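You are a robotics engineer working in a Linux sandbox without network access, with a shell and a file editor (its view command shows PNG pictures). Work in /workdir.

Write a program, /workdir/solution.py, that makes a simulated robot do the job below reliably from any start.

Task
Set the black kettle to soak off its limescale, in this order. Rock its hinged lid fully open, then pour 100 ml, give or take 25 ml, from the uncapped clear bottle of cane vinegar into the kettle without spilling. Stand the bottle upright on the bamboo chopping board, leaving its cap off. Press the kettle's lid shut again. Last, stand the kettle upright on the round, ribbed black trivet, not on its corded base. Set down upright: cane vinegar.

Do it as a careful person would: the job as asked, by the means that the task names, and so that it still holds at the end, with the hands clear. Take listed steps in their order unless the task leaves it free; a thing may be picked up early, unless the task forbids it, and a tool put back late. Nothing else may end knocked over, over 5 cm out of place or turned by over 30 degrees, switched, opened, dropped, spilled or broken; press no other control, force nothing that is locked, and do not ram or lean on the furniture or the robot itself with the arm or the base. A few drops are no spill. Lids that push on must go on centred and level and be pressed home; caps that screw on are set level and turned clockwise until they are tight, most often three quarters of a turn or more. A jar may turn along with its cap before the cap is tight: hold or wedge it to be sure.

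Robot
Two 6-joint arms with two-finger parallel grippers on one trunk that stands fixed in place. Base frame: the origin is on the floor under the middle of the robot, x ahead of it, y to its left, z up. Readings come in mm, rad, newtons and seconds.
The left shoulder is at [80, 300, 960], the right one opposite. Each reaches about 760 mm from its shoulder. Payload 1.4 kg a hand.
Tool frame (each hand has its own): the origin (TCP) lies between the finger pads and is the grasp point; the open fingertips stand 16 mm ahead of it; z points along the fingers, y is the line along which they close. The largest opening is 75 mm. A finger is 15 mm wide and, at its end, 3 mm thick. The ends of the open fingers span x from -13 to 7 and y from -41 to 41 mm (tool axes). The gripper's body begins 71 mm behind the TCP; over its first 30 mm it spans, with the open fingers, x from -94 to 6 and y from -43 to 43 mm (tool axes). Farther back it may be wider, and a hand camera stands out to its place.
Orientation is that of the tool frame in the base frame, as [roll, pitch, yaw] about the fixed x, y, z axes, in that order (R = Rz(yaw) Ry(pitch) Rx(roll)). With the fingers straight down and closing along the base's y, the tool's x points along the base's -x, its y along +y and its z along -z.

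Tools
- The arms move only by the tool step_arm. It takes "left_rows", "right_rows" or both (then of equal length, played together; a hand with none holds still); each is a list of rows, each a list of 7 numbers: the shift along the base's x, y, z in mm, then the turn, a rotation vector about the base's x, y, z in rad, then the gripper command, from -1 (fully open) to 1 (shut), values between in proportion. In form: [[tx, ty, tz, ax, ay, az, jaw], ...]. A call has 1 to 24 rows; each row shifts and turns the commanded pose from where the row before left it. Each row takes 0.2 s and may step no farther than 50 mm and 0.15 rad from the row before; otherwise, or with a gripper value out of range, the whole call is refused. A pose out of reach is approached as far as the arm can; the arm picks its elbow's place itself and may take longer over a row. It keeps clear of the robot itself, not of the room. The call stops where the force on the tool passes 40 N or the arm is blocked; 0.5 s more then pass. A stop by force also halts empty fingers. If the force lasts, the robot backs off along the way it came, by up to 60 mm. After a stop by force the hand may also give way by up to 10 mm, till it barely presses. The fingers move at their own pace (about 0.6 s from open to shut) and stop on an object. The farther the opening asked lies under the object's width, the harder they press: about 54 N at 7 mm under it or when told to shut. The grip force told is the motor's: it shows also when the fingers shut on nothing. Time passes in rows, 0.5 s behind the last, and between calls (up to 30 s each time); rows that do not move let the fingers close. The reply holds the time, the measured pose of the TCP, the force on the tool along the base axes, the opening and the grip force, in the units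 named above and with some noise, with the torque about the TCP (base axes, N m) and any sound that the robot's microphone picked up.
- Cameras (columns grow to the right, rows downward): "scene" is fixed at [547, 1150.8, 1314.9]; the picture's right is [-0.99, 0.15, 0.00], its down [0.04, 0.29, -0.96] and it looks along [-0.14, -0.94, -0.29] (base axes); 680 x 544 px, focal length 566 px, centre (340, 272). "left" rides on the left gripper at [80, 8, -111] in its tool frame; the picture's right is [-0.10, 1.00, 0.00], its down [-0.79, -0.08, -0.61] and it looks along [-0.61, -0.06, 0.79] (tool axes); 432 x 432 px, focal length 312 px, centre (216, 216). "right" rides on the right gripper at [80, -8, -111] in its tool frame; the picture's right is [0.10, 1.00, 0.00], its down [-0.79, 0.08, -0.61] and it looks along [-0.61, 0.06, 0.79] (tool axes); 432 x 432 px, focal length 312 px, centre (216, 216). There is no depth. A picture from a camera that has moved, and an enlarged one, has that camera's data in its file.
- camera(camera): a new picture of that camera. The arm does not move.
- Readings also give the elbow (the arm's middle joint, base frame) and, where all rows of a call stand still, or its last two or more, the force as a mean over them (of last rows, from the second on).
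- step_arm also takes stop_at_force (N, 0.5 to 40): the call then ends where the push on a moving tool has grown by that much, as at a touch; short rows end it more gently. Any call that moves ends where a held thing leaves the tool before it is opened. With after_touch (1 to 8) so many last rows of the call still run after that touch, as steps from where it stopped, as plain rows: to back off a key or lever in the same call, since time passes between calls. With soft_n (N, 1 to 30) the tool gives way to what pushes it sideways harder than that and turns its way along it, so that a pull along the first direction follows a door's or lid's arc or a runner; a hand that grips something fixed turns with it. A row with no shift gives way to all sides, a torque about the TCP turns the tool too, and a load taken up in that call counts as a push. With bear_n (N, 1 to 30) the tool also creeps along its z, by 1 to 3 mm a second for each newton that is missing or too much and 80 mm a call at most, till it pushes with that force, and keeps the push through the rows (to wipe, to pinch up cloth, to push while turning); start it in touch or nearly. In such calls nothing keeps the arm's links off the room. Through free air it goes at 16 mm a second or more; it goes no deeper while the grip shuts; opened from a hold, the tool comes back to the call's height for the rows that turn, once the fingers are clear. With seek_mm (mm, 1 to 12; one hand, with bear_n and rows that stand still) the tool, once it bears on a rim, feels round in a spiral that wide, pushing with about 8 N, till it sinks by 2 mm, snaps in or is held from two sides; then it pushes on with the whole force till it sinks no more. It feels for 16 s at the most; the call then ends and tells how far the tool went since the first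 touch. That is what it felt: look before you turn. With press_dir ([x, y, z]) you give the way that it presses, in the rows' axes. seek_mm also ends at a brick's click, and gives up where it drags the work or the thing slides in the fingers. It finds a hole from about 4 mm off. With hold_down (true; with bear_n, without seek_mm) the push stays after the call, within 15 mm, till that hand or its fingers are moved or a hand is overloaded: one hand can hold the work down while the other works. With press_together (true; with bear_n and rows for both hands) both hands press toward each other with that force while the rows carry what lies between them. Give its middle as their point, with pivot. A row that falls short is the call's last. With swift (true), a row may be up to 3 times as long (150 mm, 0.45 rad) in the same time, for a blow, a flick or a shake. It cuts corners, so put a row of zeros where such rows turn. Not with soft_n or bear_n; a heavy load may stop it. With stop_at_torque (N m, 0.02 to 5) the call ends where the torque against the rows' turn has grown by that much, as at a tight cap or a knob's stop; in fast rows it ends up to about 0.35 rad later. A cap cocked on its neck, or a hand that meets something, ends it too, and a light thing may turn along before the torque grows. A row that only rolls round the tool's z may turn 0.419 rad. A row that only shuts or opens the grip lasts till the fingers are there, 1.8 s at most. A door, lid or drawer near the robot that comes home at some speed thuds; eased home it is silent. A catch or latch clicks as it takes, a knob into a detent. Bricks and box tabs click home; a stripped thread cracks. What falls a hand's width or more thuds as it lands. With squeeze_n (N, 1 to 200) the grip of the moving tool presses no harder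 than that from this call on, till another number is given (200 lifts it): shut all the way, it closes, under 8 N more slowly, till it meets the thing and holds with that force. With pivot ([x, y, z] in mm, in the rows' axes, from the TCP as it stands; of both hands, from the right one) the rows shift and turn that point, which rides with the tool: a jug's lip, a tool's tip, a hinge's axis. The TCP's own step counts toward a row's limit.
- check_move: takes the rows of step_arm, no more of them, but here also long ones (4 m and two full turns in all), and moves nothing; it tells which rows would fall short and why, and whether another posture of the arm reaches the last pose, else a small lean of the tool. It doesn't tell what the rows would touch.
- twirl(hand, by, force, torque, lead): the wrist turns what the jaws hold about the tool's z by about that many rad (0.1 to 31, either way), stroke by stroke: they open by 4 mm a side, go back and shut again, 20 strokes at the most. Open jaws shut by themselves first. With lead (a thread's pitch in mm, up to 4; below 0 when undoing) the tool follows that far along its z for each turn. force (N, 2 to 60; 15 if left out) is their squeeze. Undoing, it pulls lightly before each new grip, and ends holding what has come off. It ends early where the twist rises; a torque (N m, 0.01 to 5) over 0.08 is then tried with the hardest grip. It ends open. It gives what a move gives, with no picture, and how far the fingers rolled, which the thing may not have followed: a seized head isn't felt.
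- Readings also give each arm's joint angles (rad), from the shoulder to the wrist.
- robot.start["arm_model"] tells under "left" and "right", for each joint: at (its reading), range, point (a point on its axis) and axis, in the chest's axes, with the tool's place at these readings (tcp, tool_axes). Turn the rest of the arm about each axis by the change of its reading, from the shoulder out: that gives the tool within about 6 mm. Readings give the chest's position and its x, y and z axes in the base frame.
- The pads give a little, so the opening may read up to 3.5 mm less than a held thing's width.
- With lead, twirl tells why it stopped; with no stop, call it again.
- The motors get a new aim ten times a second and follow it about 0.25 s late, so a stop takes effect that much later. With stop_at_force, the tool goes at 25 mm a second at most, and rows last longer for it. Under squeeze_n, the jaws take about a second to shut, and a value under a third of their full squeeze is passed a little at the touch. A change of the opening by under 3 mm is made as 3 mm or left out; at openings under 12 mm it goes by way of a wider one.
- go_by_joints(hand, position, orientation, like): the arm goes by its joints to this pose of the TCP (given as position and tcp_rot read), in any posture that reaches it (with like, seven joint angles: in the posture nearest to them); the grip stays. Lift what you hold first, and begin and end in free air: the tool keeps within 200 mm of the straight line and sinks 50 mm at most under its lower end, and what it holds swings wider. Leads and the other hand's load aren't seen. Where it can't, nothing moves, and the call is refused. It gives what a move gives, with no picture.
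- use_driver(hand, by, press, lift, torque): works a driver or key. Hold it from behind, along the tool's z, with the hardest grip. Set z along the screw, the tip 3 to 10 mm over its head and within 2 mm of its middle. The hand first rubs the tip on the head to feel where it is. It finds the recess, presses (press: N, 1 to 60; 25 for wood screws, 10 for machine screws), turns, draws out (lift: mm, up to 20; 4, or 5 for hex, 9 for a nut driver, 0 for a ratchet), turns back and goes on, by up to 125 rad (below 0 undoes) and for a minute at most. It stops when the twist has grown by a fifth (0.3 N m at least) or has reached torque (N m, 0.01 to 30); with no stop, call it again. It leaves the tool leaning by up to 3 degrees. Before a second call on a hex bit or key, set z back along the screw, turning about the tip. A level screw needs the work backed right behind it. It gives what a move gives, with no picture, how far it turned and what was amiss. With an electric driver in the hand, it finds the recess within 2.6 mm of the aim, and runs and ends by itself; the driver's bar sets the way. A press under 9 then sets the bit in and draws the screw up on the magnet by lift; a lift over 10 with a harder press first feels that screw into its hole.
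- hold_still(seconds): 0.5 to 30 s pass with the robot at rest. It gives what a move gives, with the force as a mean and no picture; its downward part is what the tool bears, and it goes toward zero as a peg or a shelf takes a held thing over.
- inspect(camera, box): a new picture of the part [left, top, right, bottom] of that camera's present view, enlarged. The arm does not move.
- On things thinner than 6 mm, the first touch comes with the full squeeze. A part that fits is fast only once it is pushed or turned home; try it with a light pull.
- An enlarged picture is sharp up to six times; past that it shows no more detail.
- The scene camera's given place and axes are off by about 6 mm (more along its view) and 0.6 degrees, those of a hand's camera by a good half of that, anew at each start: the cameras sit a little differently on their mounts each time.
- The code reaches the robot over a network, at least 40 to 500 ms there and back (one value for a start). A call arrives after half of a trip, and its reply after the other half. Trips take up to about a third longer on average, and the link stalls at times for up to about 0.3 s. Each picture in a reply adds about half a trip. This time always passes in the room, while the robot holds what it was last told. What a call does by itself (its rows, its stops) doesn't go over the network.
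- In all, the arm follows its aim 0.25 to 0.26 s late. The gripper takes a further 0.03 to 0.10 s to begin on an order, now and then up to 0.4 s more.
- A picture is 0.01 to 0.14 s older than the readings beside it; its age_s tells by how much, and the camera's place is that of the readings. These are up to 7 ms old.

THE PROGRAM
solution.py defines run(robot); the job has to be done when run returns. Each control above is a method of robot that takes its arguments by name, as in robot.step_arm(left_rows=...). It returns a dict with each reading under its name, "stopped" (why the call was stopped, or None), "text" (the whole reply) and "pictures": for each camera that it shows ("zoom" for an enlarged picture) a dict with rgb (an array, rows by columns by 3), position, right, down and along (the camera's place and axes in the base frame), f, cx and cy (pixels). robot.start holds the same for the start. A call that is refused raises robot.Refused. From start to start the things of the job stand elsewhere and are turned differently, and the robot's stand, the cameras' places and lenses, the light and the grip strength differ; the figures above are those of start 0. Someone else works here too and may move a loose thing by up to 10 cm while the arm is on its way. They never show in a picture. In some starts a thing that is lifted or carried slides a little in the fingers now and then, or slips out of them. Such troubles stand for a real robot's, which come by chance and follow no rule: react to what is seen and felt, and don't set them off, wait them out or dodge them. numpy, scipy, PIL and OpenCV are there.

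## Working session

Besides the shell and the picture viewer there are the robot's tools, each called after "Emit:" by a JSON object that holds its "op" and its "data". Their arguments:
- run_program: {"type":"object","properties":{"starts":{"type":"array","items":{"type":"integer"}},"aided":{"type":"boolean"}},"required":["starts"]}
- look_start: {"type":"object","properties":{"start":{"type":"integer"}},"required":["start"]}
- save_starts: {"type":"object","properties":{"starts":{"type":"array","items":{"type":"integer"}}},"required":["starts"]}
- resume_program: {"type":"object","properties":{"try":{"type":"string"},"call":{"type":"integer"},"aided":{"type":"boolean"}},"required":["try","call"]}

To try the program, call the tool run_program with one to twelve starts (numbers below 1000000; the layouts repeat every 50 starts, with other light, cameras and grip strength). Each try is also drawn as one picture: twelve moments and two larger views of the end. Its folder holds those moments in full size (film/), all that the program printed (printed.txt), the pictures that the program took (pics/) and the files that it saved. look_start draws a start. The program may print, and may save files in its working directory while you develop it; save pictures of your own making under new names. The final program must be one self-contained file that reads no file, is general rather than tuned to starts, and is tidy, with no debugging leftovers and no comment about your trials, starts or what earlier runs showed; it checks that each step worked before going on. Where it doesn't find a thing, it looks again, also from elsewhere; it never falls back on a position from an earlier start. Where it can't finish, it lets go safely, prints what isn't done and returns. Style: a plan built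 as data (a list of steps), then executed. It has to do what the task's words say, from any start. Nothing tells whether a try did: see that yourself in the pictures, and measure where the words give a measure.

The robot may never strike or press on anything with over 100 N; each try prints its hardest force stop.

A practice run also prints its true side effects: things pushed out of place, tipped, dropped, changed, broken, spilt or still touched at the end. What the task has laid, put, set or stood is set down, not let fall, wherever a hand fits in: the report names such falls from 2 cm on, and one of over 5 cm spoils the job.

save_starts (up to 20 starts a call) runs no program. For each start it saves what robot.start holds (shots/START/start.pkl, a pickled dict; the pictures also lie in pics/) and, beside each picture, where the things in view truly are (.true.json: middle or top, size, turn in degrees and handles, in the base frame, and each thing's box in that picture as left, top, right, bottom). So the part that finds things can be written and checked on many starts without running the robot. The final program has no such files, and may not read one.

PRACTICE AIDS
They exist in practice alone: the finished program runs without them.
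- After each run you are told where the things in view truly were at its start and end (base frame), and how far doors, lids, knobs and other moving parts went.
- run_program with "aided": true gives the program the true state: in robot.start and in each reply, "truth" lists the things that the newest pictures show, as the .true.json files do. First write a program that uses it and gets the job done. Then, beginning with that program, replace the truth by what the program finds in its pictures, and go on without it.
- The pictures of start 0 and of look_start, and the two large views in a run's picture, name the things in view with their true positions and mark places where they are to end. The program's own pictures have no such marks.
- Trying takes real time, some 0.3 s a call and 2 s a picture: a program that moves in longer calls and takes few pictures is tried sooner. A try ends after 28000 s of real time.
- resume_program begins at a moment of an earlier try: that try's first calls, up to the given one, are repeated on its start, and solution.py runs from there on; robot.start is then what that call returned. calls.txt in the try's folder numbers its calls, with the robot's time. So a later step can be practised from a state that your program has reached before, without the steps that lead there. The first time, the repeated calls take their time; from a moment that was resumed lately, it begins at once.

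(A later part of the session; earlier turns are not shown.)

```bash
cd /workdir && head -62 runs/025_start1/notes.txt | cut -c1-200; echo; head -45 runs/025_start14/notes.txt | grep -v "^  *File\|\^\^\|~~" | cut -c1-200
```

```text
MARK 7 t 14.1 get_ready
   survey 13 kettle 0.65 [ 512. -242.  900.] err [-9. -2.] tilt 0 yaw 2 lid -1/-0.0
   survey 13 bottle 0.84 [661. 137. 900.] err [-5.  0.] tilt 0
   survey 13 trivet 0.57 [504.  23. 900.] err [1. 0.] tilt 0
MARK 13 t 14.1 survey
   look 15 trivet share 0.97 x [ 0.9  1.1  1.2  0.4 -0.7 -0.3 -0.4  0.5 -0.   0. ] err [-4.  6.] tilt 0
   look 17 kettle share 0.84 x [-0.6 -0.6  0.4 -0.3  1.2  0.8  0.8  0.4 -0.2  1. ] err [0. 2.] tilt 0 yaw 0 lid 1/-0.0
   errand 17 -2.51 [-4.65 55.94 -0.  ]
   look 19 kettle share 0.84 x [ 0.2  0.1  0.   0.   0.1 -0.1 -0.3 -0.6 -0.1 -0.4] err [-2. -2.] tilt 0 yaw 0 lid -0/-0.0
   look 22 kettle share 0.89 x [-0.2 -0.  -0.2 -0.  -0.1  0.  -0.   0.4 -0.2 -0.2] err [-2. -0.] tilt 0 yaw -0 lid -1/-0.0
   pinch 27 t 32.8 p [ 509. -257. 1124.] off [ 0.5  0.7 -0.7] [-0.1  0.2  0. ] lag 2 gap 22.6 ofs [ 0.6  1.8 -1.5  2.  -1.  -0.2]
   look 33 kettle share 0.93 x [ 0.3 -0.1 -0.2  0.  -0.8 -0.3  0.   0.1  0.5  0.2] err [-5.  6.] tilt 0 yaw -3 lid -0/-0.0
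   errand 33 -1.27 [-0.05  0.84 -0.  ]
   look 35 kettle share 0.70 x [ 0.4 -0.5 -0.5  0.  -0.7 -0.3  0.9 -0.7  1.4 -0.1] err [1. 1.] tilt 0 yaw -0 lid -0/-0.0
   look 38 kettle share 0.80 x [-0.1  0.1  0.5 -0.3 -0.   0.  -0.2 -0.2  0.8 -0.3] err [0. 0.] tilt 0 yaw 1 lid -1/-0.0
   pinch 42 t 60.7 p [ 499. -189. 1123.] off [ 0.   1.2 -1.6] [0.1 0.3 0.2] lag 3 gap 22.6 ofs [ 0.9  1.5 -1.3  1.6 -2.3 -0.7]
   look 47 kettle share 0.76 x [-0.   0.7  0.4  0.6  0.1 -0.5  0.  -0.2  0.3  0.3] err [-1.  3.] tilt 0 yaw 1 lid -1/-0.0
   errand 47 -0.09 [ 0.11 -1.18  0.  ]
MARK 47 t 71.0 turn_kettle
   errand 47 -0.09 [ 0.11 -1.18  0.  ]
   look 49 kettle share 0.75 x [ 0.2  0.3 -0.2  0.3  0.1 -0.4  0.5 -0.4  0.   0. ] err [2. 0.] tilt 0 yaw 1 lid -1/-0.0
   look 52 kettle share 0.81 x [-0.1  0.1 -0.4 -0.3 -0.  -0.  -0.6 -0.1  0.   0. ] err [ 0. -0.] tilt 0 yaw 1 lid -0/-0.0
   pinch 56 t 82.7 p [ 514. -167. 1122.] off [-0.1  1.3 -1.4] [-0.2  0.1  0.5] lag 4 gap 22.9 ofs [ 1.   2.1 -2.1  2.8 -2.2 -1.4]
   look 60 kettle share 0.72 x [ 0.3 -0.4 -0.6 -0.2  0.5  0.7 -0.1 -0.8 -0.7 -0.1] err [-1. -3.] tilt 0 yaw -0 lid 82/81.9
MARK 60 t 90.9 open_lid
   weigh 73 0.178 sd 0.067 joints [ 0.2   0.59 -0.07] band 1.13
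MARK 73 t 117.7 weigh_empty_hand
   look 76 bottle share 0.81 x [-0.2 -1.9  0.1 -0.6 -0.1  0.3  0.5  0.3  0.   0. ] err [1. 4.] tilt 0
   look 78 bottle share 0.86 x [-0.1 -0.2 -0.4 -0.3 -0.1 -0.2 -0.3  0.3 -0.   0. ] err [-1.  6.] tilt 0
   look 81 bottle share 0.82 x [-0.   0.1  0.6  0.6  0.   0.1  0.9 -0.2 -0.   0. ] err [3. 5.] tilt 0
   pinch 84 t 138.6 p [ 670.  141. 1080.] off [ 0.9 -0.3  1.7] [0.1 0.  0.3] lag 5 gap 27.0 ofs [-0.2 -3.7  4.7 -4.8  0.2  0.8]
   seat 87 share 0.82 [-1.3 -0.1  1.3] [-0.   0.8  0. ]
   trivet 89 ('0.57', array([-7.,  0.,  0.]))
   down 92 t 149.1 p [ 500.   30. 1091.] off [ 0.4  1.2 -4.3] [-0.1 -0.4  0.3] lag 3 gap 27.0 ofs [-0.2 -3.7  4.7 -4.8  0.2  0.8]
      err [ 3. 10.] tilt 1 foot 914
   look 96 bottle share 0.76 x [-0.  -0.8 -1.4 -1.3  0.   0.2 -0.4  0.2  0.   0. ] err [ 2. 10.] tilt 0
MARK 97 t 157.9 bottle_to_trivet
   look 99 bottle share 0.57 x [-0.   0.8  0.6  0.6 -0.   0.  -0.5 -0.3  0.   0. ] err [-5.  6.] tilt 0
   look 102 bottle share 0.67 x [ 0.   0.2 -0.   0.3  0.1  0.2  0.3  0.1 -0.   0. ] err [-2.  7.] tilt 0
   look 105 bottle share 0.73 x [ 0.1 -0.2 -0.  -0.1  0.1 -0.1  0.2 -0.1 -0.   0. ] err [-2.  6.] tilt 0
   pinch 109 t 173.4 p [ 498.   29. 1005.] off [ 1.1 -0.1 -0.3] [-0.3  0.  -0.1] lag 2 gap 56.7 ofs [ 1.1  2.4 -2.3  3.3 -1.8 -0.6]
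   seat 113 share 0.76 [ 1.5 -0.2 -1.6] [-0.2  0.4  0.7]
   weigh 124 2.137 sd 0.092 joints [2.35 2.05 2.03] band 1.09
   seat 125 share 0.78 [ 0.  -0.2 -0. ] [-0.2  0.1  0.7]
   look 127 kettle share 0.32 x [-0.3 -0.2  0.1  0.2 -0.3 -0.1  0.5  1.2 -0.   0. ] err [4. 6.] tilt 0 yaw -0 lid 82/81.8
TROUBLE 128 Traceback (most recent call last):
  File "solution.py", line 1455, in carry_out
    step(job)
    ~~~~^^^^^
  File "solution.py", line 1413, in pour
    reached = self.tip(tilt_keeping(wish) + self.tilt_error)
  File "solution.py", line 1381, in tip
    if np.linalg.norm(self.eyes[arm].measure(kettle, 8.0, 0.05, 0.05)[1][:2]) > 18:
                      ~~~~~~~~~~~~~~~~~~~~~~^^^^^^^^^^^^^^^^^^^^^^^^^
  File "solution.py", line 863, in measure
    raise Trouble(f"the {thing.name} is not where it was last seen")
<run_path>.Trouble: the kettle is not where it was last seen

   down 133 t 211.8 p [ 500.   31. 1005.] off [ 1.2  0.4 -1.5] [ 0.2 -0.7  0.2] lag 13 gap 56.5 ofs [ 1.1  2.4 -2.3  3.3 -1.8 -0.6]
      err [-3.  8.] tilt 1 foot 916
   survey 140 kettle 0.66 [ 516. -172.  900.] err [-4. 14.] tilt 0 yaw -1 lid 86/81.8
   survey 140 bottle 0.75 [499.  31. 918.] err [-3.  9.] tilt 0

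MARK 7 t 14.6 get_ready
   survey 13 kettle 0.80 [ 567. -334.  900.] err [-5. -5.] tilt 0 yaw 1 lid -0/-0.0
   survey 13 bottle 0.90 [640. 121. 900.] err [-4. -3.] tilt 0
   survey 13 trivet 0.80 [525. -11. 900.] err [-5. -1.] tilt 0
MARK 13 t 14.6 survey
   look 15 trivet share 0.99 x [ 1.5 -0.5 -1.2 -0.1 -0.5 -1.2  0.6 -0.3  0.   0. ] err [ 2. -5.] tilt 0
   look 17 kettle share 0.83 x [-0.6 -0.3 -0.1 -0.2  1.3  0.8  0.7  0.1 -0.4  0.1] err [ 3. -3.] tilt 0 yaw -2 lid 0/-0.0
   errand 17 -2.81 [-14.74 107.93  -0.  ]
   look 19 kettle share 0.92 x [-0.3 -0.   0.8 -0.4 -0.3 -0.2 -0.2  0.7  0.3 -0.4] err [2. 1.] tilt 0 yaw -1 lid -1/-0.0
   look 22 kettle share 0.88 x [-0.3  0.1  0.8 -0.2 -0.2 -0.3  0.4  0.3  0.4  0. ] err [4. 3.] tilt 0 yaw -0 lid -1/-0.0
   pinch 24 t 31.6 p [ 568. -344. 1126.] off [-0.   0.1  1.3] [-0.2  0.   0.2] lag 3 gap 22.4 ofs [ 0.9 -1.   1.4 -1.9 -1.9 -2.7]
   look 32 kettle share 0.83 x [ 0.2  0.1  0.1 -0.  -0.3 -0.2 -0.2 -0.1 -0.1 -0. ] err [ 2. -3.] tilt 0 yaw -1 lid -1/-0.0
   errand 32 -1.86 [ 0.27 -2.15  0.  ]
   look 34 kettle share 0.89 x [-0.  -0.6 -0.4 -0.5 -0.3 -0.4  0.1  0.1  0.5  0.2] err [ 3. -2.] tilt 0 yaw -0 lid -0/-0.0
   look 39 kettle share 0.88 x [-0.1  0.2  0.3  0.  -0.4 -0.2 -0.1  0.2  0.3 -0. ] err [ 3. -1.] tilt 0 yaw 0 lid -0/-0.0
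   pinch 43 t 74.3 p [ 542. -229. 1125.] off [ 1.1  0.8 -0.2] [-0.1 -0.2 -0.2] lag 4 gap 22.7 ofs [ 1.  -1.2  1.6 -2.4 -2.7 -3.4]
   look 47 kettle share 0.86 x [ 0.1  0.4  0.1  0.2 -0.2 -0.5 -0.6 -0.2  0.7 -0.1] err [ 2. -4.] tilt 0 yaw 5 lid -1/-0.0
   errand 47 -1.03 [ 1.22 -8.16  0.  ]
   look 49 kettle share 0.74 x [ 0.1 -0.5 -0.4 -0.3  0.4 -0.8  0.2  0.1 -1.6 -0.1] err [ 4. -3.] tilt 0 yaw 2 lid -1/-0.0
   look 52 kettle share 0.79 x [-0.1  0.3  0.1  0.3 -0.3 -0.1 -0.   0.3 -0.1 -0. ] err [ 4. -2.] tilt 0 yaw 2 lid -1/-0.0
   pinch 57 t 95.0 p [ 547. -209. 1123.] off [-0.5 -0.1 -1.9] [-0.3  0.4 -0.4] lag 7 gap 22.7 ofs [ 1.  -1.1  1.3 -2.1 -2.8 -4.6]
   look 61 kettle share 0.72 x [ 0.2  0.4  0.1  0.4  0.2 -0.4  0.2 -0.5  0.1 -0. ] err [ 2. -5.] tilt 0 yaw 1 lid -1/-0.0
   errand 61 0.04 [ 0.77 -5.41  0.  ]
MARK 61 t 103.4 turn_kettle
   errand 61 0.04 [ 0.77 -5.41  0.  ]
   look 63 kettle share 0.76 x [ 0.2 -0.  -0.5 -0.  -0.2 -0.3  0.1 -0.4  0.4 -0.1] err [ 3. -7.] tilt 0 yaw 2 lid -1/-0.0
   look 66 kettle share 0.79 x [-0.2  0.   0.1 -0.   0.   0.1 -0.1  0.3 -0.3  0.1] err [ 3. -6.] tilt 0 yaw 1 lid -1/-0.0
   pinch 68 t 113.8 p [ 561. -205. 1125.] off [1.9 0.1 2.3] [ 0.4 -0.4  0.4] lag 1 gap 23.1 ofs [ 1.1 -0.8  0.9 -1.6 -2.8 -5.1]
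   look 72 kettle share 0.68 x [-0.3 -0.4 -0.7 -0.4  0.1  0.7  0.4  0.7 -0.8 -0.1] err [ 5. -1.] tilt 0 yaw -1 lid 81/82.0
MARK 72 t 122.1 open_lid
   weigh 85 0.175 sd 0.110 joints [ 0.05  0.69 -0.03] band 1.10
MARK 85 t 149.0 weigh_empty_hand
   look 88 bottle share 0.73 x [ 0.1  0.6  0.8  0.2 -0.1 -0.   0.2 -0.   0.   0. ] err [-2. -4.] tilt 0
   look 91 bottle share 0.72 x [-0.1  0.2  0.2  0.3 -0.3 -0.6  0.2  0.2  0.   0. ] err [-0. -2.] tilt 0
   look 94 bottle share 0.64 x [-0.1 -0.1 -0.2  0.  -0.1  0.2  0.1  0.1  0.   0. ] err [ 0. -1.] tilt 0
   pinch 97 t 172.4 p [ 645.  123. 1079.] off [0.6 0.1 1. ] [ 0.2 -0.3 -0.2] lag 6 gap 26.4 ofs [ 0.   1.2 -1.   1.5 -0.4 -0.4]
   seat 101 share 0.60 [ 1.6 -0.3  0.7] [ 0.   1.  -0.2]
   trivet 103 ('0.88', array([1., 4., 0.]))
   down 106 t 183.9 p [ 534.  -17. 1099.] off [-0.2 -0.8  1.3] [-1.  -1.4 -0. ] lag 4 gap 26.4 ofs [ 0.   1.2 -1.   1.5 -0.4 -0.4]
      err [ 2. -6.] tilt 0 foot 919
   look 110 bottle share 0.83 x [ 0.1  0.5  0.4  0.2  0.  -0.2 -0.5  0.2 -0.   0. ] err [-1. -5.] tilt 0
MARK 111 t 193.2 bottle_to_trivet
   look 113 bottle share 0.58 x [-0.1  0.8  0.2  0.9  0.4  0.2  0.4 -0.1 -0.   0. ] err [ 4. -6.] tilt 0
   look 115 bottle share 0.66 x [ 0.   0.2 -0.1  0.3  0.  -0.1  0.3  0.1 -0.   0. ] err [ 6. -5.] tilt 0
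   look 120 bottle share 0.68 x [-0.1 -0.   0.1 -0.  -0.   0.1 -0.   0.1 -0.   0. ] err [ 5. -5.] tilt 0
```

```bash
cd /workdir; ls; wc -l src/*; cat mk.sh; sed -n 55,140p runs/025_start1/notes.txt | cut -c1-220
```

```text
b1.py
bl.py
cmd.py
e1.py
e10.py
e11.py
e12.py
e2.py
e3.py
e4.py
e5.py
e6.py
e7.py
e8.py
e9.py
f1.py
f2.py
k1.py
k2.py
kc.py
kin.py
kref.py
kshape.py
lev.py
lg.py
m1.py
mk.sh
mont.py
off.py
pics
r1.py
res.py
runs
sheet.py
shots
solution.py
src
src_old
start0
t1.py
t2.py
t3.py
t4.py
tab.py
v
w1.py
wg.py
wg2.py
  210 src/arm.py
   69 src/dev.py
   54 src/dev2.py
   72 src/dev3.py
   76 src/dev4.py
   91 src/dev5.py
  244 src/eyes.py
  579 src/job.py
   46 src/kettle.py
   84 src/kin.py
  155 src/things.py
  198 src/vis.py
 1878 total
#!/bin/bash
cat src/kin.py src/vis.py src/arm.py src/things.py src/eyes.py src/job.py src/dev5.py "$@" > solution.py
  File "solution.py", line 863, in measure
    raise Trouble(f"the {thing.name} is not where it was last seen")
<run_path>.Trouble: the kettle is not where it was last seen

   down 133 t 211.8 p [ 500.   31. 1005.] off [ 1.2  0.4 -1.5] [ 0.2 -0.7  0.2] lag 13 gap 56.5 ofs [ 1.1  2.4 -2.3  3.3 -1.8 -0.6]
      err [-3.  8.] tilt 1 foot 916
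   survey 140 kettle 0.66 [ 516. -172.  900.] err [-4. 14.] tilt 0 yaw -1 lid 86/81.8
   survey 140 bottle 0.75 [499.  31. 918.] err [-3.  9.] tilt 0
   survey 140 trivet 0.68 [500.  33. 900.] err [-3. 10.] tilt 0
   look 142 trivet share 0.82 x [ 0.2 -0.3 -0.1 -0.3 -0.3 -0.2 -0.2 -0.2 -0.   0. ] err [-5.  8.] tilt 0
   look 144 kettle share 0.74 x [-0.3 -0.2  0.4 -0.2  0.9  0.5  0.2 -0.4  0.3 -0.9] err [-2.  9.] tilt 0 yaw 1 lid 84/81.8
   look 146 bottle share 0.59 x [ 0.4  0.3  0.1  0.2 -0.7 -0.7 -0.2 -0.2 -0.   0. ] err [-4.  7.] tilt 0
   look 148 bottle share 0.66 x [-0.   0.4 -0.1  0.4  0.1  0.3  0.2  0.  -0.   0. ] err [-3.  7.] tilt 0
   look 151 bottle share 0.72 x [ 0.  -0.2 -0.2 -0.1  0.1  0.   0.2  0.  -0.   0. ] err [-3.  7.] tilt 0
   pinch 154 t 239.3 p [ 502.   31. 1006.] off [0.6 0.4 0.6] [ 0.1 -0.2  0.1] lag 4 gap 56.7 ofs [ 1.2  2.3 -2.2  3.2 -1.8 -0.7]
   seat 158 share 0.76 [ 2.3 -0.2 -1.3] [-0.2  0.6  0.7]
   weigh 169 2.168 sd 0.055 joints [2.34 2.23 2.  ] band 1.20
   seat 170 share 0.78 [ 0.  -0.3 -0.1] [-0.2  0.1  0.6]
   look 172 kettle share 0.24 x [ 0.   0.   0.1  0.  -0.   0.1  0.   0.   0.1  0. ] err [-2.  9.] tilt 0 yaw 1 lid 84/81.8
TROUBLE 173 Traceback (most recent call last):
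  File "solution.py", line 1455, in carry_out
    step(job)
    ~~~~^^^^^
  File "solution.py", line 1413, in pour
    reached = self.tip(tilt_keeping(wish) + self.tilt_error)
  File "solution.py", line 1381, in tip
    if np.linalg.norm(self.eyes[arm].measure(kettle, 8.0, 0.05, 0.05)[1][:2]) > 18:
                      ~~~~~~~~~~~~~~~~~~~~~~^^^^^^^^^^^^^^^^^^^^^^^^^
  File "solution.py", line 863, in measure
    raise Trouble(f"the {thing.name} is not where it was last seen")
<run_path>.Trouble: the kettle is not where it was last seen

   down 178 t 277.4 p [ 504.   33. 1005.] off [ 0.9  0.9 -1.8] [ 0.5 -0.9  0. ] lag 12 gap 56.7 ofs [ 1.2  2.3 -2.2  3.2 -1.8 -0.7]
      err [-5. 10.] tilt 1 foot 916
   survey 185 kettle 0.50 [ 496. -194.  900.] err [-10.   6.] tilt 0 yaw -14 lid 91/82.0
   survey 185 bottle 0.72 [498.  22. 918.] err [-9. -1.] tilt 0
   survey 185 trivet 0.62 [495.  25. 900.] err [-8.  2.] tilt 0
   look 187 trivet share 0.81 x [ 0.1 -0.4  0.  -0.4 -0.4 -0.1  0.2  0.5  0.   0. ] err [-6.  8.] tilt 0
   look 189 kettle share 0.52 x [-0.5 -0.1  0.1  0.1  0.9  0.6  0.5  0.2  0.3 -0. ] err [-4.  8.] tilt 0 yaw -12 lid 91/82.0
   look 191 bottle share 0.61 x [ 0.3  0.3 -0.1  0.5 -0.7 -0.6  0.3  0.5 -0.   0. ] err [-6.  5.] tilt 0
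   look 193 bottle share 0.66 x [ 0.1  0.2 -0.1  0.3  0.1  0.1  0.4  0.   0.   0. ] err [-3.  6.] tilt 0
   look 197 bottle share 0.71 x [ 0.  -0.3 -0.2 -0.1  0.  -0.   0.1  0.1  0.   0. ] err [-2.  6.] tilt 0
   pinch 202 t 307.7 p [ 507.   30. 1006.] off [0.8 0.1 0.3] [-0.1 -0.   0.1] lag 6 gap 56.5 ofs [ 1.2  2.1 -2.1  3.4 -1.9 -0.6]
   seat 206 share 0.74 [ 1.7 -0.2 -1.6] [-0.1  0.4  0.4]
   weigh 217 2.176 sd 0.047 joints [2.37 1.84 2.23] band 1.20
   seat 218 share 0.78 [ 0.  -0.3 -0. ] [-0.1  0.1  0.4]
   look 220 kettle share 0.20 x [-0.  -0.  -0.  -0.  -0.   0.   0.   0.1  0.   0. ] err [-4.  9.] tilt 0 yaw -12 lid 91/82.0
TROUBLE 221 Traceback (most recent call last):
  File "solution.py", line 1455, in carry_out
    step(job)
    ~~~~^^^^^
  File "solution.py", line 1413, in pour
    reached = self.tip(tilt_keeping(wish) + self.tilt_error)
  File "solution.py", line 1381, in tip
    if np.linalg.norm(self.eyes[arm].measure(kettle, 8.0, 0.05, 0.05)[1][:2]) > 18:
                      ~~~~~~~~~~~~~~~~~~~~~~^^^^^^^^^^^^^^^^^^^^^^^^^
  File "solution.py", line 863, in measure
    raise Trouble(f"the {thing.name} is not where it was last seen")
<run_path>.Trouble: the kettle is not where it was last seen

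   down 226 t 345.7 p [ 509.   32. 1005.] off [ 0.4 -0.3 -1.7] [ 0.3 -1.   0.1] lag 13 gap 56.5 ofs [ 1.2  2.1 -2.1  3.4 -1.9 -0.6]
      err [-4.  8.] tilt 0 foot 916
  heard 230 ['heard: click']
   survey 238 kettle 0.62 [ 474. -217.  900.] err [-11.   1.] tilt 0 yaw 1 lid -4/-0.0
   survey 238 bottle 0.67 [504.  20. 918.] err [-7. -2.] tilt 0
   survey 238 trivet 0.46 [502.  24. 900.] err [-1.  1.] tilt 0
   look 240 trivet share 0.77 x [-0.  -0.4  0.  -0.4 -0.3  0.  -0.4  0.5 -0.   0. ] err [-6.  7.] tilt 0
   look 242 kettle share 0.75 x [ 0.1 -0.8  1.1 -0.2 -0.1 -0.1  0.6  0.1  0.2  2.4] err [-3.  2.] tilt 0 yaw 3 lid 0/-0.0
   errand 242 -0.8 [ 2.19 34.37 -0.  ]
   look 244 kettle share 0.80 x [ 0.2 -0.3 -0.2 -0.1  0.2 -0.6  0.3 -0.3 -0.8 -0.5] err [-1.  1.] tilt 0 yaw 1 lid -1/-0.0
   look 247 kettle share 0.80 x [-0.   0.2 -0.3  0.1 -0.6 -0.1 -0.2  0.2  0.5 -0.1] err [-1.  1.] tilt 0 yaw 2 lid -1/-0.0
   pinch 252 t 371.6 p [ 466. -209. 1122.] off [-0.5  0.8 -2.6] [-0.   0.6  0.2] lag 2 gap 22.6 ofs [ 1.3  1.3 -1.   2.  -2.5 -1.3]
   look 257 kettle share 0.76 x [-0.1  0.4  0.2  0.4  0.4  0.   0.2 -0.1 -0.2  0. ] err [-3.  4.] tilt 0 yaw 1 lid -1/-0.0
   errand 257 0.03 [-0.17 -2.77  0.  ]
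   look 259 kettle share 0.73 x [ 0.1  0.4 -0.2  0.2  0.1 -0.2  0.1 -0.4  0.1 -0.1] err [-3.  2.] tilt 0 yaw 1 lid -1/-0.0
   look 262 kettle share 0.84 x [-0.1  0.  -0.4 -0.   0.   0.2 -0.1  0.   0.2  0.1] err [-3.  2.] tilt 0 yaw 1 lid -1/-0.0
   pinch 267 t 395.7 p [ 479. -164. 1122.] off [ 0.1  1.4 -0.9] [0.  0.1 0.2] lag 3 gap 22.9 ofs [ 1.2  1.8 -1.7  3.  -2.2 -1.3]
   look 271 kettle share 0.68 x [ 0.1 -0.3 -0.4 -0.2  0.5  0.8  0.  -0.4 -0.8  0. ] err [-3. -1.] tilt 0 yaw 0 lid 82/82.0
   look 274 bottle share 0.59 x [ 0.1  0.5  0.3  0.6 -0.4 -0.2  0.1  0.5  0.   0. ] err [-6.  4.] tilt 0
   look 276 bottle share 0.67 x [ 0.   0.1 -0.1  0.3  0.   0.1  0.3  0.2  0.   0. ] err [-4.  5.] tilt 0
   look 279 bottle share 0.68 x [-0.  -0.3 -0.1 -0.1 -0.   0.1  0.1  0.1  0.   0. ] err [-3.  5.] tilt 0
   pinch 283 t 422.6 p [ 509.   29. 1005.] off [0.1 0.6 0.1] [-0.1  0.1  0.2] lag 5 gap 56.4 ofs [ 1.3  1.9 -1.9  3.4 -2.1 -0.6]
   seat 287 share 0.81 [ 1.2 -0.2 -1.4] [-0.2  0.4  0.6]
   weigh 298 2.123 sd 0.092 joints [2.2  2.21 2.02] band 1.16
   seat 299 share 0.79 [-0.  -0.3  0. ] [-0.2 -0.   0.6]
   look 301 kettle share 0.32 x [-0.1 -0.1  0.2  0.1 -0.2 -0.   0.5  0.7  0.   0. ] err [0. 5.] tilt 0 yaw 0 lid 82/82.0
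```

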